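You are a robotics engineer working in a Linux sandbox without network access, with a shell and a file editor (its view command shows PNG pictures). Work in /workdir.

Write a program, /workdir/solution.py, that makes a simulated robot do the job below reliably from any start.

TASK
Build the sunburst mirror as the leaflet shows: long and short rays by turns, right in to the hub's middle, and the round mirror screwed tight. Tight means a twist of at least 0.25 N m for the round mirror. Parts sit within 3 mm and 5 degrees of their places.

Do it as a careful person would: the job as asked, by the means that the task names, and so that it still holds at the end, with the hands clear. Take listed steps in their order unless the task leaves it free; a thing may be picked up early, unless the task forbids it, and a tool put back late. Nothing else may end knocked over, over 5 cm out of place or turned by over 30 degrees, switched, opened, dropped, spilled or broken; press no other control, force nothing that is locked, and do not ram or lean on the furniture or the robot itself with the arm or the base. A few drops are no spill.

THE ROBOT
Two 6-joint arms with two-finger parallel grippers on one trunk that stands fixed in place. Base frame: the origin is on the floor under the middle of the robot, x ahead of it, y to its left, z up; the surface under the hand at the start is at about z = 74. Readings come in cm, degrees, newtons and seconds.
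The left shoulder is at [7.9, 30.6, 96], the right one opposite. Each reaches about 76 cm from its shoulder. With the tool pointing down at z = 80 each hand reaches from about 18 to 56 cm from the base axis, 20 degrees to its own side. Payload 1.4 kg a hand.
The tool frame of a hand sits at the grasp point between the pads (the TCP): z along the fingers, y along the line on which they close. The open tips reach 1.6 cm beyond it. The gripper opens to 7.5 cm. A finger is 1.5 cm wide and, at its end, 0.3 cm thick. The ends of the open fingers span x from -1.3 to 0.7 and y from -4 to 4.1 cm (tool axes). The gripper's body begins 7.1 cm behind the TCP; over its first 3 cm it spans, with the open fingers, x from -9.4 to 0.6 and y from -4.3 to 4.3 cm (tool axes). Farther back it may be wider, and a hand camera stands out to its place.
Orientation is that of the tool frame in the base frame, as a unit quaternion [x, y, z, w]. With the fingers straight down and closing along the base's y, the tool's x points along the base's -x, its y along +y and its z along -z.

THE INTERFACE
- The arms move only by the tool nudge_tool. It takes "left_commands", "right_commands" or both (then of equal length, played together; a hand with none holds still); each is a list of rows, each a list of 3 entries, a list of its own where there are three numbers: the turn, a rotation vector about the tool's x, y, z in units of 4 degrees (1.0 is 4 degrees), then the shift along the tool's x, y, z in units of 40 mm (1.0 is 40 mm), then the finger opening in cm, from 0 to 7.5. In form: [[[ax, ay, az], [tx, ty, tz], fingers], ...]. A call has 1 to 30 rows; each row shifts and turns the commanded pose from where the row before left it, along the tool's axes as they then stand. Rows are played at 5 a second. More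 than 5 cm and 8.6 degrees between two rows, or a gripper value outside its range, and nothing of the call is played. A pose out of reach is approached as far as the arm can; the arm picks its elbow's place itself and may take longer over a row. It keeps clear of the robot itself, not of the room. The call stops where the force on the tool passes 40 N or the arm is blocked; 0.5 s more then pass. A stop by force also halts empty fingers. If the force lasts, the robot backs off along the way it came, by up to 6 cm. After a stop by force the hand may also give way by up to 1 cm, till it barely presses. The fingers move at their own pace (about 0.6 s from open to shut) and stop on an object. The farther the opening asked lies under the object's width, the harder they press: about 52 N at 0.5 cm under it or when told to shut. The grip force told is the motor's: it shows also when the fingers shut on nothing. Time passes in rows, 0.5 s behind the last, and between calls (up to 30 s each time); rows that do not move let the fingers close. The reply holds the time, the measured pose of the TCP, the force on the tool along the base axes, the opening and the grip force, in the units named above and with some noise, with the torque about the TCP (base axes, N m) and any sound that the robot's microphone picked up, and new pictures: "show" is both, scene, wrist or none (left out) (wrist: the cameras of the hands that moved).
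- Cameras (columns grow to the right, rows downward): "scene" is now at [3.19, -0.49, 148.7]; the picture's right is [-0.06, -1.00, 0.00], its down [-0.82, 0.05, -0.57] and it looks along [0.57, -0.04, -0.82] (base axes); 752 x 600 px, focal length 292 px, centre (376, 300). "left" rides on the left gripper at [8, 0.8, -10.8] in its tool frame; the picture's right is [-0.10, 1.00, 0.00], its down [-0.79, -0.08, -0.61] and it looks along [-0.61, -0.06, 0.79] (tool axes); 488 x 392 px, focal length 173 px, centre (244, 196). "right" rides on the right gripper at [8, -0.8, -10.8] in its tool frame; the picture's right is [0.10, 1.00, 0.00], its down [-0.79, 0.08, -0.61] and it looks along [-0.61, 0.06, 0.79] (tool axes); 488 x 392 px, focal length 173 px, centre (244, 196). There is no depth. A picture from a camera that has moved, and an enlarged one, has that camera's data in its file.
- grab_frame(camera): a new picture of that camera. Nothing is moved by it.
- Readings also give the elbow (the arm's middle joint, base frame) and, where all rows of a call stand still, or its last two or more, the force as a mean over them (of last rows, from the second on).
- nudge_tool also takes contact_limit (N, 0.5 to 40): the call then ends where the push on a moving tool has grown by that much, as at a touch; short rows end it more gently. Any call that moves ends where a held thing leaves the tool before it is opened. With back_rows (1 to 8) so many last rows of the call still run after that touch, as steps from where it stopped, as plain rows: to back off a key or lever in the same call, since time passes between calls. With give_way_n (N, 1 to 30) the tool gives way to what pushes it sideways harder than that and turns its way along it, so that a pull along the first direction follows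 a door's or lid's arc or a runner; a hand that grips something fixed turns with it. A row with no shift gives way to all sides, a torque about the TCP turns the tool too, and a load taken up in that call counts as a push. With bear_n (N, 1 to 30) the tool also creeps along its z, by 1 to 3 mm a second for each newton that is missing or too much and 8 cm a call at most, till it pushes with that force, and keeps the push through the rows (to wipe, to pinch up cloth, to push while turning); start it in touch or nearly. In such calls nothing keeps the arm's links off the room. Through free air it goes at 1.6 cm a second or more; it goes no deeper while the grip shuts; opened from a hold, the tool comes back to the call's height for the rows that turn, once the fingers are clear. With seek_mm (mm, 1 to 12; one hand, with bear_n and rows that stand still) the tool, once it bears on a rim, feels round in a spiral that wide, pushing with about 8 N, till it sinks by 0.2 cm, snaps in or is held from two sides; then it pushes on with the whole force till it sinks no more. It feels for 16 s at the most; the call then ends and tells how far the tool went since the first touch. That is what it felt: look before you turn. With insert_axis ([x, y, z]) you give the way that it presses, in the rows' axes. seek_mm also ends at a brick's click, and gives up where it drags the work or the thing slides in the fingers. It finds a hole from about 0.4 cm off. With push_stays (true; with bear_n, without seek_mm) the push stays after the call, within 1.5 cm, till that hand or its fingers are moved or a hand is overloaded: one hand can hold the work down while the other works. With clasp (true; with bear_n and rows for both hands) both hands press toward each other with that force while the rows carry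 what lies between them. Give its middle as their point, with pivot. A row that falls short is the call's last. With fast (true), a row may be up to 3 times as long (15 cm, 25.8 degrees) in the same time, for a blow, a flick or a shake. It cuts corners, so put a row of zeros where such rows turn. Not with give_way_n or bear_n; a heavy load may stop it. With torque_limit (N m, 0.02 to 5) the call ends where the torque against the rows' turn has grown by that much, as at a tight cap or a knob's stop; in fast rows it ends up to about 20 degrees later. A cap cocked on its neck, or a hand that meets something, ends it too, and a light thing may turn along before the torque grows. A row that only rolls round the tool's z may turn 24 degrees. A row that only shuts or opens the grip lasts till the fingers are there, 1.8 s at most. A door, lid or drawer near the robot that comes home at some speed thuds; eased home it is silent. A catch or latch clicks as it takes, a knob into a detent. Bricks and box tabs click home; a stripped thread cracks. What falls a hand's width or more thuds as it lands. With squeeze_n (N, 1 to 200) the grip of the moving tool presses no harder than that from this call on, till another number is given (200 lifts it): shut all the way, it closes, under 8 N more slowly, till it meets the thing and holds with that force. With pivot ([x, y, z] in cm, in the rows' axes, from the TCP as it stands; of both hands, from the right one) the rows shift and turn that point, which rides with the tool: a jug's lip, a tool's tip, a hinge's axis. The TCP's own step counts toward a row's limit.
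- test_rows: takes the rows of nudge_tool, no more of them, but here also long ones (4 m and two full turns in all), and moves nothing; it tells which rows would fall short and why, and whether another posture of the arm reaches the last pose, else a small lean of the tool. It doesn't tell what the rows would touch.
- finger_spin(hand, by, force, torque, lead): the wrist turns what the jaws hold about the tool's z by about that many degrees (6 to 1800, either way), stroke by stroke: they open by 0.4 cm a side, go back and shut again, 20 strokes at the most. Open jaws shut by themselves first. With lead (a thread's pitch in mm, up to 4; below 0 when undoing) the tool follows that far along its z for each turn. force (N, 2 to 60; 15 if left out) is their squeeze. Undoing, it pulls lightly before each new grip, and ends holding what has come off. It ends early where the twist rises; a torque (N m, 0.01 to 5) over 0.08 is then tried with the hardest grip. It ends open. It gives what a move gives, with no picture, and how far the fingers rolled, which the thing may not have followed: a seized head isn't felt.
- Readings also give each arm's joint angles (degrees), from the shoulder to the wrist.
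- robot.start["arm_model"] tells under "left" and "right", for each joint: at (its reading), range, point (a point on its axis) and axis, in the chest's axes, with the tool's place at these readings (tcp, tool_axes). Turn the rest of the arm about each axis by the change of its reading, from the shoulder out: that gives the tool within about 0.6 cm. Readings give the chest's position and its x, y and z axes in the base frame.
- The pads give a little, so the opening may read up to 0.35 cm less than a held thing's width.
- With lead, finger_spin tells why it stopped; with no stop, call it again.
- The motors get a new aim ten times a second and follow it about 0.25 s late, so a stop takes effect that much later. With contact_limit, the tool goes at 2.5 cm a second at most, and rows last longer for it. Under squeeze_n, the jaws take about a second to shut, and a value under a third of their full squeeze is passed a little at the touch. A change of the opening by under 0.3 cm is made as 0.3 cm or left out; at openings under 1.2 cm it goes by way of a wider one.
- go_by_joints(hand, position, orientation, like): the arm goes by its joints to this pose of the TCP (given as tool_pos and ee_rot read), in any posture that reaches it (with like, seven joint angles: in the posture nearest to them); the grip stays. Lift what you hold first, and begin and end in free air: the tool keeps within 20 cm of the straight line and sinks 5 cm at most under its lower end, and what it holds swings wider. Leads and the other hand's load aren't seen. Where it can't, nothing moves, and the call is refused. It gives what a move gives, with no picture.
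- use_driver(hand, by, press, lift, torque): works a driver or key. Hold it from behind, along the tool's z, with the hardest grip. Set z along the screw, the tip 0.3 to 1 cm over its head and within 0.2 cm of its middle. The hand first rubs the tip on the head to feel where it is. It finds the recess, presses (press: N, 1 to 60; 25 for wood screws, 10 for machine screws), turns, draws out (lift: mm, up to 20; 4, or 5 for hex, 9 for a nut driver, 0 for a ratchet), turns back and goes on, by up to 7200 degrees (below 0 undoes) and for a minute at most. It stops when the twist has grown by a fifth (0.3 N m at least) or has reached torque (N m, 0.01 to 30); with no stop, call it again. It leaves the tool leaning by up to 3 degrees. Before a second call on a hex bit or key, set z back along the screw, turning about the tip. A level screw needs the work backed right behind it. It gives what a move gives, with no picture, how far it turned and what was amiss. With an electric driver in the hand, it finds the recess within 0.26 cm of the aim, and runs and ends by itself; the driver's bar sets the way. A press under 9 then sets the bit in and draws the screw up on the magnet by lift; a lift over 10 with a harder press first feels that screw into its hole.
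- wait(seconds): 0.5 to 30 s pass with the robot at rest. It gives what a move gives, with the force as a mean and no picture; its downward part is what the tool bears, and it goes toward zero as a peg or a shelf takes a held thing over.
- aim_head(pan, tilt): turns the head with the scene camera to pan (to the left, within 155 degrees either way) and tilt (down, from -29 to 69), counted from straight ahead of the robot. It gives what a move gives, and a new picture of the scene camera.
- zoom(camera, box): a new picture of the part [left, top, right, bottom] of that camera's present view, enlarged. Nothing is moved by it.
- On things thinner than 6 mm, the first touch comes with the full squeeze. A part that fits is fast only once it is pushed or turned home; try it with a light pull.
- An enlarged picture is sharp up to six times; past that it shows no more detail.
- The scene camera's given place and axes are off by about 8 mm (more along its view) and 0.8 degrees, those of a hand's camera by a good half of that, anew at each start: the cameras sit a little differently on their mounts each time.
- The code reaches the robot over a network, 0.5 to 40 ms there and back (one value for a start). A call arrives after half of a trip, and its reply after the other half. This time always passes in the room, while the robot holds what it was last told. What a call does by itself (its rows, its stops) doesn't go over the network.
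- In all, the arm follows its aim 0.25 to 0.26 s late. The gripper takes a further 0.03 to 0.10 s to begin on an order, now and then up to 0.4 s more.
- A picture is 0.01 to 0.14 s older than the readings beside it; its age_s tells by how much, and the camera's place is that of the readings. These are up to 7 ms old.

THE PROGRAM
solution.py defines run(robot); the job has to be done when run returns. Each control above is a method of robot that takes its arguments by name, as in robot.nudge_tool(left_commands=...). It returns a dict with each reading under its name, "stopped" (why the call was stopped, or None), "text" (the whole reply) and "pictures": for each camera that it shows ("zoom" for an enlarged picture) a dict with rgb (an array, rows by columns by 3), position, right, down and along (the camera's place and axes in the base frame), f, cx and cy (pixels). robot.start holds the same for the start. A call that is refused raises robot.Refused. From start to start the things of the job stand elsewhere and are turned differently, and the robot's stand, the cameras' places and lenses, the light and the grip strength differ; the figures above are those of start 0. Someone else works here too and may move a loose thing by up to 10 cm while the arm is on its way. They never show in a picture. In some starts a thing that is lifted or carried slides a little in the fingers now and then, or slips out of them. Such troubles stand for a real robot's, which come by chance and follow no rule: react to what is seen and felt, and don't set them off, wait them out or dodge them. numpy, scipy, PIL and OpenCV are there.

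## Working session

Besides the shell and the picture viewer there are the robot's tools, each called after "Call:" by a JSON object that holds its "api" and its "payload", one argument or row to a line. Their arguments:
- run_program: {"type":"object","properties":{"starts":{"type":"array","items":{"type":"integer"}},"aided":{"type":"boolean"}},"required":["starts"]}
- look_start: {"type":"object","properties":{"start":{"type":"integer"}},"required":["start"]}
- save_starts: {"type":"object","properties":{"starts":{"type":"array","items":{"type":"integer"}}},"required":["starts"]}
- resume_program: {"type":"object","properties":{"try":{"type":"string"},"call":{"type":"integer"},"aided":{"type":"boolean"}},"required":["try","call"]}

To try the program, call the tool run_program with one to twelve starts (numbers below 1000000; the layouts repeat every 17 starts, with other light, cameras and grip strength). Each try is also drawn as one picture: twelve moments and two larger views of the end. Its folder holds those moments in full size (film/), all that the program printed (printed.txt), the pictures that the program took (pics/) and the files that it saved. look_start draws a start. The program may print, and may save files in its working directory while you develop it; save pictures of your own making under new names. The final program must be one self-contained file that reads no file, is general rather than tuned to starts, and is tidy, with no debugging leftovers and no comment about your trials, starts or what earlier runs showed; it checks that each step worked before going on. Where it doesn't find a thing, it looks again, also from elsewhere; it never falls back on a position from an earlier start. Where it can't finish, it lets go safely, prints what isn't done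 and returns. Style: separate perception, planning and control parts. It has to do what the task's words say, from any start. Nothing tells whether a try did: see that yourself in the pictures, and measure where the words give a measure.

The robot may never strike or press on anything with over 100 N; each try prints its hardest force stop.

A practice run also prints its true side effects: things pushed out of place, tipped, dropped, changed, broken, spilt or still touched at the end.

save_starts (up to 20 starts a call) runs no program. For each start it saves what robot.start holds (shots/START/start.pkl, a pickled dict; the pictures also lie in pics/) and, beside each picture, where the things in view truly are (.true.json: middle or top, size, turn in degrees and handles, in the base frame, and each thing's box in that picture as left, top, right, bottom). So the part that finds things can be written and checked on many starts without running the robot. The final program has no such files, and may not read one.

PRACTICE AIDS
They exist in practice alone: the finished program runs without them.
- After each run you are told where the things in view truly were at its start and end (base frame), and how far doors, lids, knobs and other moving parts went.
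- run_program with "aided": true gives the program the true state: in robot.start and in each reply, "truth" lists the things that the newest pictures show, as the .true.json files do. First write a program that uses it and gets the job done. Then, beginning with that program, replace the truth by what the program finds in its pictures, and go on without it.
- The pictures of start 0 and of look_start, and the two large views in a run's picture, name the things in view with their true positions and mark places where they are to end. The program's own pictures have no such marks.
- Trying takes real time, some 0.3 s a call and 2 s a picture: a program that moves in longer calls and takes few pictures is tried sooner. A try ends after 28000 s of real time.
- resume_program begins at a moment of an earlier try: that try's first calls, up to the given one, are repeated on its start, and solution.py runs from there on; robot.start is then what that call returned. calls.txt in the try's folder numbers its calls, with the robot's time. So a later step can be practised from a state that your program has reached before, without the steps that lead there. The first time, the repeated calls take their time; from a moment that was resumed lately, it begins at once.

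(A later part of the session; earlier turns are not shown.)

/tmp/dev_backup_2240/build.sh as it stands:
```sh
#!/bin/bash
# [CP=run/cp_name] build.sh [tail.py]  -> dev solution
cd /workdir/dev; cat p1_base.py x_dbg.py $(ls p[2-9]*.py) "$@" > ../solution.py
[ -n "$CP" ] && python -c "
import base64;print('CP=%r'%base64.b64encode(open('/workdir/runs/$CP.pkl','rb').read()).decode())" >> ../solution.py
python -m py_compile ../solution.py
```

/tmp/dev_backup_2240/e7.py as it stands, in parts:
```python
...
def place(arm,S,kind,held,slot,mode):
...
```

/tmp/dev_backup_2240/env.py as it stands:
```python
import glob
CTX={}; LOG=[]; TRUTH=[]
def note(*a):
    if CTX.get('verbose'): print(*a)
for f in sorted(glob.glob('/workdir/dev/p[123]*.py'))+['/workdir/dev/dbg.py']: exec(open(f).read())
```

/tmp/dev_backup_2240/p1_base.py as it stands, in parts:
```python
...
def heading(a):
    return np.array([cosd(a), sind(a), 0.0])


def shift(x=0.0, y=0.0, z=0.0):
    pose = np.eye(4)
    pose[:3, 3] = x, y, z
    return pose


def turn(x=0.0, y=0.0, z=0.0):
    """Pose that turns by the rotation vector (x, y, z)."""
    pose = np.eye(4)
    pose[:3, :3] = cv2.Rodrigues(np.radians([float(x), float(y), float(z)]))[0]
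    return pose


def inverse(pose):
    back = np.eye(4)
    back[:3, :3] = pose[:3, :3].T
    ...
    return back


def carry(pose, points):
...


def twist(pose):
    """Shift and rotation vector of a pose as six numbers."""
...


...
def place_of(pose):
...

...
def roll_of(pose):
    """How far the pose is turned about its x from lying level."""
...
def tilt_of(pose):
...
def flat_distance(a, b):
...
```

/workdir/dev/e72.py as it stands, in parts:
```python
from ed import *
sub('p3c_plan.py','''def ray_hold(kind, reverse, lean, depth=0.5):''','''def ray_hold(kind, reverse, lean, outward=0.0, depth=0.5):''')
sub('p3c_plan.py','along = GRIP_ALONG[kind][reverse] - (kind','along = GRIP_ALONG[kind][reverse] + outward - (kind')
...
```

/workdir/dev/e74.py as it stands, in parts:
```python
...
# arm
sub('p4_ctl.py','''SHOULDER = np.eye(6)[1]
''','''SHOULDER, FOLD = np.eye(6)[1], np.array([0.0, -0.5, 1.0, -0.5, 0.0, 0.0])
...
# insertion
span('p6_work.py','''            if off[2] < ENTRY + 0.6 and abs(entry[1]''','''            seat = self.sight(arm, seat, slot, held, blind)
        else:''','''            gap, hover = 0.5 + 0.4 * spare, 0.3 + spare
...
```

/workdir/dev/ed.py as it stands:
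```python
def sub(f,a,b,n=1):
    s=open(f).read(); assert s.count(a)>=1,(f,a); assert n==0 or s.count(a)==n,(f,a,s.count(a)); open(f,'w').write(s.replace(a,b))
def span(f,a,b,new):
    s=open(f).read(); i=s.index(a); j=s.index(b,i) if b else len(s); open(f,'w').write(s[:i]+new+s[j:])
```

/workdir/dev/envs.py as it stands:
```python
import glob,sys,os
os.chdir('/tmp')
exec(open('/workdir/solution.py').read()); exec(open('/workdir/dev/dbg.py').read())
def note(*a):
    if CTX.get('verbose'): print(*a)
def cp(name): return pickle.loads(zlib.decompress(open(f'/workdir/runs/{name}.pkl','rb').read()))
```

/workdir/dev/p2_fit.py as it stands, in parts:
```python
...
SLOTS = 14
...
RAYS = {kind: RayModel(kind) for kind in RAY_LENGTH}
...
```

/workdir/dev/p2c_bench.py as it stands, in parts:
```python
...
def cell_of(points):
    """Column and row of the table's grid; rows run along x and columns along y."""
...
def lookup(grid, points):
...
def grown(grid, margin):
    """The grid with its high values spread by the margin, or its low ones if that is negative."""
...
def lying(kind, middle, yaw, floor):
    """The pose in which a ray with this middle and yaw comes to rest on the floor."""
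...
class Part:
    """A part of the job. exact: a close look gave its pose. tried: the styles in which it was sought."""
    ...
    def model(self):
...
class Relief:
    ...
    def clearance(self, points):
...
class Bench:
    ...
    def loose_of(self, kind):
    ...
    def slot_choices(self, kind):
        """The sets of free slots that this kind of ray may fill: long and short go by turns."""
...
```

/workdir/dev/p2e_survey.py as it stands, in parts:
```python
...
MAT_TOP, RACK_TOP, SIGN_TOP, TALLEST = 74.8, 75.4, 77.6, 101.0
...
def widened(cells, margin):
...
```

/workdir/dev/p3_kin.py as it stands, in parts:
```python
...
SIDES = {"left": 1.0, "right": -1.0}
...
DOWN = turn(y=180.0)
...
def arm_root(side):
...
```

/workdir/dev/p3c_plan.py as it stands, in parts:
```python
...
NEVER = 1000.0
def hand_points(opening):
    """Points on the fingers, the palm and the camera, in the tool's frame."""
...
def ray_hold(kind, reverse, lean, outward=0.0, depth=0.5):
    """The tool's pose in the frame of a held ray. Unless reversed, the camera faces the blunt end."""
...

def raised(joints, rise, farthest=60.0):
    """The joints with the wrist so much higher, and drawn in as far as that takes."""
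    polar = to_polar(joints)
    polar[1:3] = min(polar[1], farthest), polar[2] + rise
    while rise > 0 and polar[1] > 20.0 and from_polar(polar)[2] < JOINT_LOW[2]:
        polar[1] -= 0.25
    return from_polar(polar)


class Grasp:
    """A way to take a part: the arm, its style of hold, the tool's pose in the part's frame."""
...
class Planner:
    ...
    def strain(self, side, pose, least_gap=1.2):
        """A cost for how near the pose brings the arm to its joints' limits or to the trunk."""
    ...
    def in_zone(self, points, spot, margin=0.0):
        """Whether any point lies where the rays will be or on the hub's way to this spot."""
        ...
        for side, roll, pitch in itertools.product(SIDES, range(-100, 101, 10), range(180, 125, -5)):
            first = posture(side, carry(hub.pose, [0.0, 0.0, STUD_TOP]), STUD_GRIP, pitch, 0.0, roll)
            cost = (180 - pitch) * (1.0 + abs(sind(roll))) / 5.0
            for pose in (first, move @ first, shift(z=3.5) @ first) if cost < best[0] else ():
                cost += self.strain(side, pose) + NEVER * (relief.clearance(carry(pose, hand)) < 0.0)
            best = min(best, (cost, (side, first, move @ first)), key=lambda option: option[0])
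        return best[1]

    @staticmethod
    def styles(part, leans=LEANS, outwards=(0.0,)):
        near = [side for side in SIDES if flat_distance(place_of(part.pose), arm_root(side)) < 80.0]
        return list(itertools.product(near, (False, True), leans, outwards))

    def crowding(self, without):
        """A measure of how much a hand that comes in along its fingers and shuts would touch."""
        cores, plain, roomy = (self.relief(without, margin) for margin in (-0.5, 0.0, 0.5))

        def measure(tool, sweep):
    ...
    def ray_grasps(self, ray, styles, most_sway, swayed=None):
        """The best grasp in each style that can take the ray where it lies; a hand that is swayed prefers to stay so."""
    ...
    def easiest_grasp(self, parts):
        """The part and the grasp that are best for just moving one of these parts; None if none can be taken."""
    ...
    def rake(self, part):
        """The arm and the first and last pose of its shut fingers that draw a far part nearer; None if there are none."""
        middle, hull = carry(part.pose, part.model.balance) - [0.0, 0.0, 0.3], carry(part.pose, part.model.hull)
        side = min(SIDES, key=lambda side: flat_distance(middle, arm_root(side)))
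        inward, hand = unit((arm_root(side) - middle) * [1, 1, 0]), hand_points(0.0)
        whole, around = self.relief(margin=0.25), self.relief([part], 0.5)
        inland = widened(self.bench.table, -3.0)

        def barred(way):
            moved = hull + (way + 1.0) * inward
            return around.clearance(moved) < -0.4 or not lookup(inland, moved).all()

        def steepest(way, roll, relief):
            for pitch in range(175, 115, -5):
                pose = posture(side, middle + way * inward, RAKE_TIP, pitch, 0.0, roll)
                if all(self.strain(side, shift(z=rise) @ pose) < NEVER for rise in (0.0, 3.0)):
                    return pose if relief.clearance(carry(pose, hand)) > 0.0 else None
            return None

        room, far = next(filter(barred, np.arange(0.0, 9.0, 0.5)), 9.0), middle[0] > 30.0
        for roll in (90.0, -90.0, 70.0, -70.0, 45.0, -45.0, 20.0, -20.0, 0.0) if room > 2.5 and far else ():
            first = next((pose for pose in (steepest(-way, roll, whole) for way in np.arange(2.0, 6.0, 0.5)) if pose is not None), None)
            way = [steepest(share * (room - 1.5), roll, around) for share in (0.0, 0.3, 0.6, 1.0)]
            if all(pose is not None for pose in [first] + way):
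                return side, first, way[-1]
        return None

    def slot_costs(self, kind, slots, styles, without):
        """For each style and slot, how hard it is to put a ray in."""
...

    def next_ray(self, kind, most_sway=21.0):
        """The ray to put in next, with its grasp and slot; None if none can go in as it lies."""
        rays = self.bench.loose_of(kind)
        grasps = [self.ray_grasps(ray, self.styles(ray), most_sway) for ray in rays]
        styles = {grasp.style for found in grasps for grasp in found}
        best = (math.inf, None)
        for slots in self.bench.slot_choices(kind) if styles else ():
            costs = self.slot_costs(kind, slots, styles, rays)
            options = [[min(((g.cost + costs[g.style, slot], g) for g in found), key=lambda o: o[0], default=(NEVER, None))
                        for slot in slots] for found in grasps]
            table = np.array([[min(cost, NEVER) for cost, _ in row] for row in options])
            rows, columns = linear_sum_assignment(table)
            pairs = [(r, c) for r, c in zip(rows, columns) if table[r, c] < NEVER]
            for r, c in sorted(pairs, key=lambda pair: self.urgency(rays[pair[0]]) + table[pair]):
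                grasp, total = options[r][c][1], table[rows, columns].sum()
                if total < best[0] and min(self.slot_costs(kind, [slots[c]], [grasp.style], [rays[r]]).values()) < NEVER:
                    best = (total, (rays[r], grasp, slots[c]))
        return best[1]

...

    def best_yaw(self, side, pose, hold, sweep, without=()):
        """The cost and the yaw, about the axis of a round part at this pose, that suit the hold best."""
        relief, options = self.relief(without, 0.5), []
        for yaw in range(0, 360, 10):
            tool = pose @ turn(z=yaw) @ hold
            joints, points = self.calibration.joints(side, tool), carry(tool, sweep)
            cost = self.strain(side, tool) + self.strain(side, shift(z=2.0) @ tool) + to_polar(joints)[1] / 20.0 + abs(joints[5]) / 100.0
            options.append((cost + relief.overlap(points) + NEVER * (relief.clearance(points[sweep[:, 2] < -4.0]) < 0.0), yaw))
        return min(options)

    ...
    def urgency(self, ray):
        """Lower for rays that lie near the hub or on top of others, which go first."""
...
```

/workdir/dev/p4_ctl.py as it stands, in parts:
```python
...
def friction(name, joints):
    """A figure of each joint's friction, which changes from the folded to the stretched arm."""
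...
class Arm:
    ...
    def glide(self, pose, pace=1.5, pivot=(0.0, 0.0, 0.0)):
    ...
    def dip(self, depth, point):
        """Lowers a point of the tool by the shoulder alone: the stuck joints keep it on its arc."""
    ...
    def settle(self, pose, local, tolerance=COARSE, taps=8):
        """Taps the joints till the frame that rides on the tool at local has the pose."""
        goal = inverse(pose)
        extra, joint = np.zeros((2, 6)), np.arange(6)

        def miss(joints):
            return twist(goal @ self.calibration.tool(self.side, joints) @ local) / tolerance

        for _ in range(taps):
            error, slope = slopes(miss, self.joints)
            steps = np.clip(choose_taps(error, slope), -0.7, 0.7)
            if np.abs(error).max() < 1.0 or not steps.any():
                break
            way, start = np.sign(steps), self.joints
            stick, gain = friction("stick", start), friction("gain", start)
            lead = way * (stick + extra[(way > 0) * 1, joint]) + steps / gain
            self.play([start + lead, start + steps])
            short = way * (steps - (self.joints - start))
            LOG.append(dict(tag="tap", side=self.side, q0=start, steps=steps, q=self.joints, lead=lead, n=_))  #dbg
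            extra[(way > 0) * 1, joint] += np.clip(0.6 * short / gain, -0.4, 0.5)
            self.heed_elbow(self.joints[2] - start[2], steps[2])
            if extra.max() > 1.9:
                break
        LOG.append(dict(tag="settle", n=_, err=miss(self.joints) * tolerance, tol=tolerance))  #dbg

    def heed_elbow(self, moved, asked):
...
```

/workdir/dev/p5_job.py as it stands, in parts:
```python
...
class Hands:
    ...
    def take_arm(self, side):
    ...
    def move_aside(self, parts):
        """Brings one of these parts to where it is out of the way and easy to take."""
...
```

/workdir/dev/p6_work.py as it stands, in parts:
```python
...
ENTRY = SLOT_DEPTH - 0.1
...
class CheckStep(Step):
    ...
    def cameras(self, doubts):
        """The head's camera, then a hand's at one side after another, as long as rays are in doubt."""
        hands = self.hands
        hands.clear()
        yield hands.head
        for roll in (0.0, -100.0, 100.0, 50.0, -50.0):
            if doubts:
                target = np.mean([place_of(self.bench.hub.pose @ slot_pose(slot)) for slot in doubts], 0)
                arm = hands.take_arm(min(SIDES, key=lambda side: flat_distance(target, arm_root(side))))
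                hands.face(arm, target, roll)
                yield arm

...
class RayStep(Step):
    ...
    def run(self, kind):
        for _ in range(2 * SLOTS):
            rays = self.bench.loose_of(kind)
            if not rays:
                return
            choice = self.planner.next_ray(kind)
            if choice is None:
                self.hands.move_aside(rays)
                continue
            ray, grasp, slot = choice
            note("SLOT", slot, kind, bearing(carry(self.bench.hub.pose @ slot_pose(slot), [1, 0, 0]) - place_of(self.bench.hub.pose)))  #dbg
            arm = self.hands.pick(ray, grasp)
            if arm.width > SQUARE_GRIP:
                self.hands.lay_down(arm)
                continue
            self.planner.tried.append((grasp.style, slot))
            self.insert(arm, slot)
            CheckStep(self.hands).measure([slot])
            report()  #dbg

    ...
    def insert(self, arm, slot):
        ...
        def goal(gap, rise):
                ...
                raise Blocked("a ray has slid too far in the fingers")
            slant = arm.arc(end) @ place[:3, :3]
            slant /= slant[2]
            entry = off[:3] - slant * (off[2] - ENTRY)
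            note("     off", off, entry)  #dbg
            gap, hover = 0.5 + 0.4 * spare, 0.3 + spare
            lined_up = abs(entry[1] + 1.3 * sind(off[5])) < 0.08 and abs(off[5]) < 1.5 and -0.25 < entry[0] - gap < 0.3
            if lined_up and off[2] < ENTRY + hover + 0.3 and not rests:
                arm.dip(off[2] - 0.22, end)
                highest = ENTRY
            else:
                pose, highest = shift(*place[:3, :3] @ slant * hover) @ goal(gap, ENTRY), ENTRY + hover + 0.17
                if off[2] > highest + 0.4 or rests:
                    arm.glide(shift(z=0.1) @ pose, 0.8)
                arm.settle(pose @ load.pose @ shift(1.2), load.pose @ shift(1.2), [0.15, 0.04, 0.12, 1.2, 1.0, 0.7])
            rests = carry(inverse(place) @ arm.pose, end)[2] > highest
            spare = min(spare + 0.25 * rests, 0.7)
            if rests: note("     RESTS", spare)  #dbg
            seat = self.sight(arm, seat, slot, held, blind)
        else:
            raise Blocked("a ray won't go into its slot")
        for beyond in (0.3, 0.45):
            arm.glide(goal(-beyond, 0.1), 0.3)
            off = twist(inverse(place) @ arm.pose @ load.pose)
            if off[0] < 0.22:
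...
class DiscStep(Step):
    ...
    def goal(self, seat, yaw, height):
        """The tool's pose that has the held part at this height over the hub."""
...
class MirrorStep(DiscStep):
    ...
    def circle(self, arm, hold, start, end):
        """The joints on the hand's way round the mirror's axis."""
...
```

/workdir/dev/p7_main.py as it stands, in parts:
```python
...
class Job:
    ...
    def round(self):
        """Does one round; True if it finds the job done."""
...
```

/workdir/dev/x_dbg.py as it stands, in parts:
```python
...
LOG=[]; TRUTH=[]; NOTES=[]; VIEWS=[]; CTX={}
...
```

```bash
cd /workdir/dev && cat > e75.py <<'EOF'
from ed import *
sub('p4_ctl.py','''        """Taps the joints till the frame that rides on the tool at local has the pose."""''','''        """Taps the joints till the frame that rides on the tool at local has the pose; False if something holds it up."""''')
sub('p4_ctl.py','''            if extra.max() > 1.9:
                break
        LOG.append(dict(tag="settle", n=_, err=miss(self.joints) * tolerance, tol=tolerance))  #dbg
''','''            if extra.max() > 1.5:
                break
        LOG.append(dict(tag="settle", n=_, err=miss(self.joints) * tolerance, tol=tolerance, extra=extra))  #dbg
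        return extra.max() <= 1.5
''')
span('p6_work.py','''                arm.dip(off[2] - 0.22, end)
                highest''','''            spare = min(spare''','''                arm.dip(off[2] - 0.22, end)
                rests = carry(inverse(place) @ arm.pose, end)[2] > ENTRY
            else:
                pose, tip = shift(*place[:3, :3] @ slant * hover) @ goal(gap, ENTRY), load.pose @ shift(1.2)
                if off[2] > ENTRY + hover + 0.6 or rests:
                    arm.glide(shift(z=0.1) @ pose, 0.8)
                rests = not arm.settle(pose @ tip, tip, [0.15, 0.04, 0.12, 1.2, 1.0, 0.7])
''')
EOF
python e75.py; cat > t76.py <<'EOF'
exec(open('/workdir/dev/env.py').read())
import collections
exec(open('/workdir/dev/p4_ctl.py').read())
C=collections.defaultdict(list)
for f in sorted(glob.glob('/workdir/runs/03[89]_*/log.pkl')+glob.glob('/workdir/runs/04[013]_*/log.pkl')):
    L=pickle.load(open(f,'rb'))[:1500]; extra=np.zeros((2,6)); mx=0; j=np.arange(6); call=0
    for e in L:
        if e['tag']=='roam': call=e['call']
        if e['tag']=='tap':
            way=np.sign(e['steps']); short=way*(e['steps']-(e['q']-e['q0'])); extra[(way>0)*1,j]+=np.clip(0.6*short/friction('gain',e['q0']),-.4,.5)
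            if extra.max()>mx: mx=extra.max(); arg=np.unravel_index(extra.argmax(),extra.shape)
        if e['tag']=='settle':
            C[tuple(np.round(e['tol'],2)[:3])].append((mx,np.abs(e['err']/e['tol']).max(),f.split('/')[-2][4:],call,arg if mx else None)); extra[:]=0; mx=0
for k,v in C.items():
    m=np.array([x[0] for x in v]); print(k,len(v),[(m>t).sum() for t in (1,1.5,1.9,2.5)])
    print('   ',' '.join('%.1f/%.1f/%d%s'%(x[0],x[1],x[4][1],'-+'[x[4][0]]) for x in v if x[0]>1.5))
EOF
python t76.py
```

```text
(np.float64(0.12), np.float64(0.12), np.float64(0.12)) 501 [np.int64(47), np.int64(34), np.int64(32), np.int64(28)]
    3.7/1.2/4+ 2.8/1.9/2+ 2.0/1.6/1+ 1.9/2.1/4- 4.0/1.7/3- 1.9/1.8/2+ 2.7/1.7/4- 4.0/2.1/3- 4.0/3.7/3- 4.0/4.3/3- 3.9/1.2/3- 1.7/2.6/2- 4.0/2.6/3- 2.8/1.0/3+ 4.0/4.4/3- 3.7/3.0/3- 4.0/6.9/3- 4.0/2.2/3- 4.0/3.6/3- 4.0/2.8/3- 3.0/1.8/4+ 4.0/3.1/3- 4.0/3.0/3- 1.5/1.6/2+ 4.0/1.5/3- 3.8/3.0/1+ 2.6/1.9/1+ 3.4/0.6/3- 3.5/2.1/4+ 2.4/0.9/3- 4.0/3.0/3- 4.0/3.4/3- 4.0/5.3/3- 4.0/1.3/3-
(np.float64(0.15), np.float64(0.04), np.float64(0.12)) 644 [np.int64(51), np.int64(31), np.int64(24), np.int64(12)]
    1.6/4.2/1+ 1.5/1.0/3- 1.9/0.9/4- 3.5/2.6/4- 2.7/1.1/3- 1.8/0.9/2- 1.5/0.8/4+ 2.5/3.3/4- 1.8/2.4/4- 2.0/3.0/3- 2.8/1.5/1+ 2.2/5.3/3+ 3.0/3.0/3+ 2.9/2.3/1+ 2.5/6.1/1+ 3.4/4.5/3+ 2.2/3.8/1+ 1.7/5.2/1+ 2.4/5.0/1+ 2.5/6.6/3+ 2.0/9.8/2+ 3.0/6.1/2+ 3.0/4.0/4- 3.1/5.6/4- 2.4/6.7/1+ 2.6/3.0/1+ 2.9/4.4/4- 2.5/3.4/1+ 2.4/3.7/1+ 2.4/5.3/1+ 2.3/1.9/3-
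(np.float64(0.15), np.float64(0.04), np.float64(0.15)) 67 [np.int64(1), np.int64(1), np.int64(1), np.int64(0)]
    2.5/3.3/3-
(np.float64(0.04), np.float64(0.06), np.float64(0.1)) 67 [np.int64(30), np.int64(23), np.int64(18), np.int64(0)]
    2.4/3.1/3+ 1.5/1.8/4- 2.4/3.8/4+ 1.9/5.0/4- 1.9/2.5/4- 2.2/19.2/3- 2.5/17.5/3- 2.5/15.3/3- 2.2/5.0/3- 2.5/7.2/4+ 2.5/10.4/4+ 2.5/9.3/3- 2.4/2.6/4- 1.7/1.1/3+ 2.1/2.6/3+ 2.2/1.4/3- 2.5/2.6/4- 2.4/1.0/4- 2.5/4.3/3- 2.5/3.6/4+ 2.5/4.0/3- 1.8/1.6/3- 2.3/2.6/3-
(np.float64(0.08), np.float64(0.08), np.float64(0.08)) 48 [np.int64(2), np.int64(2), np.int64(2), np.int64(2)]
    3.6/1.5/3- 3.4/1.0/3-
(np.float64(0.05), np.float64(0.05), np.float64(0.12)) 92 [np.int64(14), np.int64(1), np.int64(0), np.int64(0)]
    1.6/1.0/4+
(np.float64(0.09), np.float64(0.09), np.float64(0.15)) 161 [np.int64(0), np.int64(0), np.int64(0), np.int64(0)]
    
(np.float64(0.18), np.float64(0.18), np.float64(0.18)) 1 [np.int64(0), np.int64(0), np.int64(0), np.int64(0)]
    
```

```bash
cd /workdir/dev && cat > e76.py <<'EOF'
from ed import *
span('p3c_plan.py','''    def next_ray(self''','''    def best_yaw(self''','''    def plain_styles(self, sides):
        return list(itertools.product(sides, (False, True), (0.0, 15.0, 26.0), (0.0,)))

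    def next_ray(self, kind, most_sway=21.0):
        """The ray to put in next, with its grasp and slot; None if none can go in as it lies.

        A ray that has to be moved first keeps a slot that its arm can reach.
        """
        rays = self.bench.loose_of(kind)
        grasps = [self.ray_grasps(ray, self.styles(ray), most_sway)
                  or [Grasp(style[0], style, None, 0.0, None) for style in self.plain_styles([nearer_side(place_of(ray.pose))])]
                  for ray in rays]
        styles, best = {grasp.style for found in grasps for grasp in found}, (math.inf, None)
        for slots in self.bench.slot_choices(kind):
            costs = self.slot_costs(kind, slots, styles, rays)
            options = [[min(((g.cost + costs[g.style, slot], g) for g in found), key=lambda option: option[0])
                        for slot in slots] for found in grasps]
            table = np.array([[min(cost, NEVER) for cost, _ in row] for row in options])
            rows, columns = linear_sum_assignment(table)
            pairs = [(r, c) for r, c in zip(rows, columns) if table[r, c] < NEVER and options[r][c][1].hold is not None]
            for r, c in sorted(pairs, key=lambda pair: self.urgency(rays[pair[0]]) + table[pair]):
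                grasp, total = options[r][c][1], table[rows, columns].sum()
                if total < best[0] and min(self.slot_costs(kind, [slots[c]], [grasp.style], [rays[r]]).values()) < NEVER:
                    best = (total, (rays[r], grasp, slots[c]))
        return best[1]

    def later_holds(self, side, kind):
        """The arms and holds in which a ray will be wanted again: this arm's, unless only the other reaches a free slot."""
        slots = sum(self.bench.slot_choices(kind), []) if self.bench.filled else []
        costs = self.slot_costs(kind, slots, self.plain_styles(SIDES), self.bench.loose)
        useful = sorted({style for (style, _), cost in costs.items() if cost < NEVER})
        styles = [style for style in useful if style[0] == side] or useful or self.plain_styles([side])
        return [(style[0], ray_hold(kind, *style[1:])) for style in styles]

    def resting_place(self, side, load):
        """The poses of tool and part that lay the held part on free ground where it is easy to take again."""
        bench, relief, hand = self.bench, self.relief(margin=2.0), hand_points(7.4 if load.kind == "mirror" else 2.6)
        free = widened(bench.table, -2.0) & (relief.heights < np.minimum(grown(bench.floor, -1.5), MAT_TOP) + 0.1)
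        held, again, rolls = load.pose, [(side, inverse(load.pose))], (0.0,)
        if load.kind in RAYS:
            held = held @ turn(x=90.0 * round(roll_of(DOWN @ held) / -90.0))
            again, rolls = self.later_holds(side, load.kind), (0.0, 15.0, -15.0)
        best = (NEVER, None)
        for reach, swing, yaw in itertools.product(range(22, 62, 3), range(-84, 85, 6), range(0, 360, 30)):
            place = arm_root(side) + reach * heading(swing)
            later = abs(reach - 36.0) / 10.0 + flat_distance(place, self.spot) / 30.0
            if not lookup(free, place) or later > best[0]:
                continue
            pose = shift(*place[:2], lookup(bench.floor, place)) @ turn(z=yaw)
            pose = lying(load.kind, place, yaw, bench.floor) if load.kind in RAYS else pose
            hull = carry(pose, load.model.hull)
            if lookup(free, hull).all() and not self.in_zone(hull, self.spot, 2.0):
                strains = np.array([self.strain(taker, pose @ hold) for taker, hold in again])
                later += 3.0 * np.minimum(strains, 6.0).mean() + 30.0 * (strains.min() >= NEVER)
                for roll in rolls if later < best[0] else ():
                    tool = shift(z=0.3) @ pose @ turn(x=roll) @ inverse(held)
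                    cost = later + self.strain(side, tool) + (roll / 15.0) ** 2 + (tilt_of(tool) / 25.0) ** 2
                    if cost < best[0] and relief.clearance(carry(tool, hand)) > -0.15:
                        best = (cost, (tool, pose))
        return best[1]

''')
sub('p3c_plan.py','''        side = min(SIDES, key=lambda side: flat_distance(middle, arm_root(side)))
''','''        side = nearer_side(middle)
''')
sub('p3c_plan.py','''def raised(joints''','''def nearer_side(point):
    return min(SIDES, key=lambda side: flat_distance(point, arm_root(side)))


def raised(joints''')
sub('p3c_plan.py','''    def plain_styles(self, sides):''','''    @staticmethod
    def plain_styles(sides):''')
sub('p6_work.py','hands.take_arm(min(SIDES, key=lambda side: flat_distance(target, arm_root(side))))','hands.take_arm(nearer_side(target))')
span('p6_work.py','''        for _ in range(2 * SLOTS):''','''            ray, grasp, slot = choice''','''        moved = False
        for _ in range(SLOTS):
            rays = self.bench.loose_of(kind)
            choice = self.planner.next_ray(kind) if rays else None
            if choice is None and (moved or not rays):
                return
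            moved = choice is None
            if moved:
                self.hands.move_aside(rays)
                continue
''')
EOF
python e76.py; grep -n 'key=lambda side' p*.py; ./build.sh; cat > t77.py <<'EOF'
exec(open('/workdir/dev/envs.py').read())
import time
job=cp('043_start31/cp_998'); P,B=job.planner,job.bench
ray=B.loose_of('short')[0]; print(P.next_ray('short'))
part,g=P.easiest_grasp([ray]); print(g.style,g.cost)
B.loose.remove(ray); t=time.time()
print([ (s,round(tilt_of(h))) for s,h in P.later_holds('right','short')])
tool,pose=P.resting_place('right',Part('short',inverse(g.hold))); print(twist(pose),tilt_of(tool),P.strain('right',tool),time.time()-t)
B.loose.append(Part('short',pose)); c=P.next_ray('short'); print(c and (c[1].style,c[1].cost,c[2]))
job=cp('043_start31/cp_324'); P,B=job.planner,job.bench
job2=cp('043_start31/cp_603')
B.loose=[p for p in B.loose]
while True:
    c=P.next_ray('short')
    if c is None: break
    print(place_of(c[0].pose),c[1].style,c[2]); B.loose.remove(c[0]); B.filled[c[2]]='short'
print(B.slot_choices('short'),[ (s,round(tilt_of(h))) for s,h in P.later_holds('right','short')])
EOF
python t77.py
```

```text
p3c_plan.py:70:    return min(SIDES, key=lambda side: flat_distance(point, arm_root(side)))
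None
('right', False, 0.0, 0.0) 0.0
[('left', 0), ('left', 15), ('left', 26)]
[ 37.79 -37.69  74.56   0.    -4.87   0.  ] 4.870141258612023 0.0 0.3969149589538574
None
[52.33 -7.68 76.  ] ('right', False, -10.0, 0.0) 11
[48.02 -7.75 76.  ] ('right', True, 0.0, 0.0) 9
[26.86 63.64 74.56] ('left', True, 0.0, 0.0) 5
[34.88 -7.5  76.  ] ('left', False, 8.0, 0.0) 3
[39.34 -7.59 76.  ] ('left', False, 15.0, 0.0) 1
[43.56 -7.59 76.  ] ('left', False, 21.0, 0.0) 13
[[7]] [('right', 0), ('right', 15)]
```

```bash
cd /workdir/dev && cat > t78.py <<'EOF'
exec(open('/workdir/dev/envs.py').read())
job=cp('043_start31/cp_998'); P,B=job.planner,job.bench
ray=B.loose_of('short')[0]; B.loose.remove(ray)
relief=P.relief(margin=2.0)
free = widened(B.table, -2.0) & (relief.heights < np.minimum(grown(B.floor, -1.5), MAT_TOP) + 0.1)
h=np.clip((P.relief().heights-73.5)*70,0,255).astype(np.uint8)
im=np.dstack([h,h,h]); im[...,1]=np.where(free,200,im[...,1]); im[...,2]=np.where(B.table,120,im[...,2])
for x in range(20,76,2):
  for y in range(-40,50,2):
    ok=[]
    for s in SIDES:
      ok.append({yaw for yaw in range(0,360,30) for st in P.plain_styles([s]) if P.strain(s,shift(x,y,74.6)@turn(z=yaw)@shift(-4.4)@ray_hold('short',*st[1:]))<NEVER})
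    if ok[0]&ok[1]: cv2.circle(im,tuple(cell_of([x,y]).astype(int).tolist()),1,(255,0,0),-1)
cv2.imwrite('/tmp/a.png',cv2.resize(im[::-1,::-1,::-1],None,fx=2,fy=2,interpolation=cv2.INTER_NEAREST))
EOF
python t78.py; cat p2e_survey.py | sed -n 1,110p
```

```text
# ---------------------------------------------------------------------------
# Perception: the survey of the table
# ---------------------------------------------------------------------------

MAT_TOP, RACK_TOP, SIGN_TOP, TALLEST = 74.8, 75.4, 77.6, 101.0
MAP_LEVEL, FARTHEST = RACK_TOP, 80.0
STAMP = np.indices((65, 65)).transpose(1, 2, 0) * CELL - 32 * CELL


def ramp(values, low, high):
    return np.clip((values - low) / (high - low), 0.0, 1.0).astype(np.float32)


def filtered(grid, stamp):
    return cv2.filter2D(grid, -1, stamp.astype(np.float32), borderType=cv2.BORDER_CONSTANT)


def mean_of(cells):
    """A stamp that takes the mean over these of its cells."""
    return cells / cells.sum()


def band(inner, outer, centre=(0.0, 0.0)):
    radius = np.linalg.norm(STAMP - centre, axis=2)
    return (radius >= inner) & (radius <= outer)


def cleaned(cells, radius):
    """The cells without the specks and lines that are narrower than twice the radius."""
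    return grown(grown(cells.astype(np.uint8), -radius), radius) > 0


def widened(cells, margin):
    return grown(cells.astype(np.uint8), margin) > 0


def peaks(score, least, count):
    """Column and row of the highest peaks, at least 1.5 cm apart."""
    rows, columns = np.nonzero((score >= grown(score, 1.5)) & (score > least))
    return [(columns[k], rows[k]) for k in np.argsort(-score[rows, columns])[:count]]


def box_round(cells):
    return cv2.minAreaRect(np.argwhere(cells)[:, ::-1].astype(np.float32))


class Survey:
    """The table as seen from above, put together from one or more views, by its colours."""

    def __init__(self, views, earlier=None):
        self.views = views
        grid = np.dstack([*(np.indices(GRID_SHAPE) * CELL + GRID_CORNER[:, None, None]), np.full(GRID_SHAPE, MAP_LEVEL)])
        colours, self.seen = np.zeros((*GRID_SHAPE, 3), np.float32), np.zeros(GRID_SHAPE, bool)
        for view in views:
            pixels = view.project(grid)
            shown = view.shows(pixels)
            colours[shown] = view.colours(pixels)[shown]
            self.seen |= shown
        logs = np.log(colours + 4.0)
        tones = np.dstack([logs[..., 0] - logs[..., 1], logs[..., 2] - logs[..., 1], np.log(colours.mean(2) + 4.0)])
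        woody = self.seen & (tones[..., 1] < -0.12) & (tones[..., 1] > -0.6) & (tones[..., 0] > 0.0)
        red, blue, light = (tones - np.median(tones[woody], axis=0)).transpose(2, 0, 1)
        grey = ramp(blue, 0.1, 0.2) * ramp(red, -0.45, -0.3) * self.seen
        self.gold = ramp(-blue, 0.2, 0.45) * ramp(red, -0.2, -0.1)
        self.teal = ramp(-red, 0.35, 0.6)
        self.brown = ramp(red, 0.0, 0.1) * ramp(-light, 0.25, 0.5) * (1.0 - self.gold)
        self.silver = grey * ramp(light, -0.5, -0.25)
        self.slate = (grey > 0.5) & (light < -0.28)
        self.wood = (np.abs(red) < 0.13) & (np.abs(blue) < 0.13) & (light > -0.9) & (light < 0.45) & self.seen
        self.dbg = (red, blue, light, colours)  #dbg
        if earlier is None:
            self.map_table()
            self.map_floor([])
        else:
            self.field, self.floor = earlier.field & self.seen, earlier.floor

    def view_of(self, place):
        return min(self.views, key=lambda v: np.abs(v.project(place) / v.size - 0.5).max())

    def along_sight(self, place, height):
        """Where a thing that shows at this place of the map is, if it has this height."""
        eye = self.view_of(place).eye
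        return eye + (place - eye) * (height - eye[2]) / (place[2] - eye[2])

    def footprint(self, parts, margin):
        """The cells of the map that show these parts."""
        covered = np.zeros(GRID_SHAPE, np.uint8)
        for part in parts:
            for place, (radius, rise) in zip(part.core, part.model.bulk[:, 3:]):
                for level in (0.0, rise):
                    paint(covered, self.along_sight(place + [0.0, 0.0, level], MAP_LEVEL), radius + margin, 1)
        return covered > 0

    def map_table(self):
        """Marks the table's top and, as the place to search, all of it but the leaflet."""
        wood = cleaned(self.wood, 0.5)
        middle = wood[:, round(cell_of([0.0, -40.0])[0]):round(cell_of([0.0, 40.0])[0])]
        self.front = int(np.percentile(middle.argmax(0), 25)) + 2
        self.table = np.maximum.accumulate(wood, axis=0)
        self.table[:self.front] = False
        count, labels = cv2.connectedComponents(cleaned(widened(self.table & ~wood, 0.5), 2.75).astype(np.uint8))
        patches = [labels == label for label in range(1, count)]
        paper = np.any([patch & (patch.sum() * CELL ** 2 > 400.0) & (self.slate[patch].mean() < 0.15) for patch in patches], 0)
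        self.paper = np.maximum.accumulate(paper, axis=0)
        self.field = ~widened(self.paper, 1.5)
        self.field[:max(self.front - 4, 0)] = False
        self.field[round(cell_of([FARTHEST, 0.0])[1]):] = False

    def map_floor(self, parts):
        """Marks the heights of mats and racks, and where the signs stand."""
```

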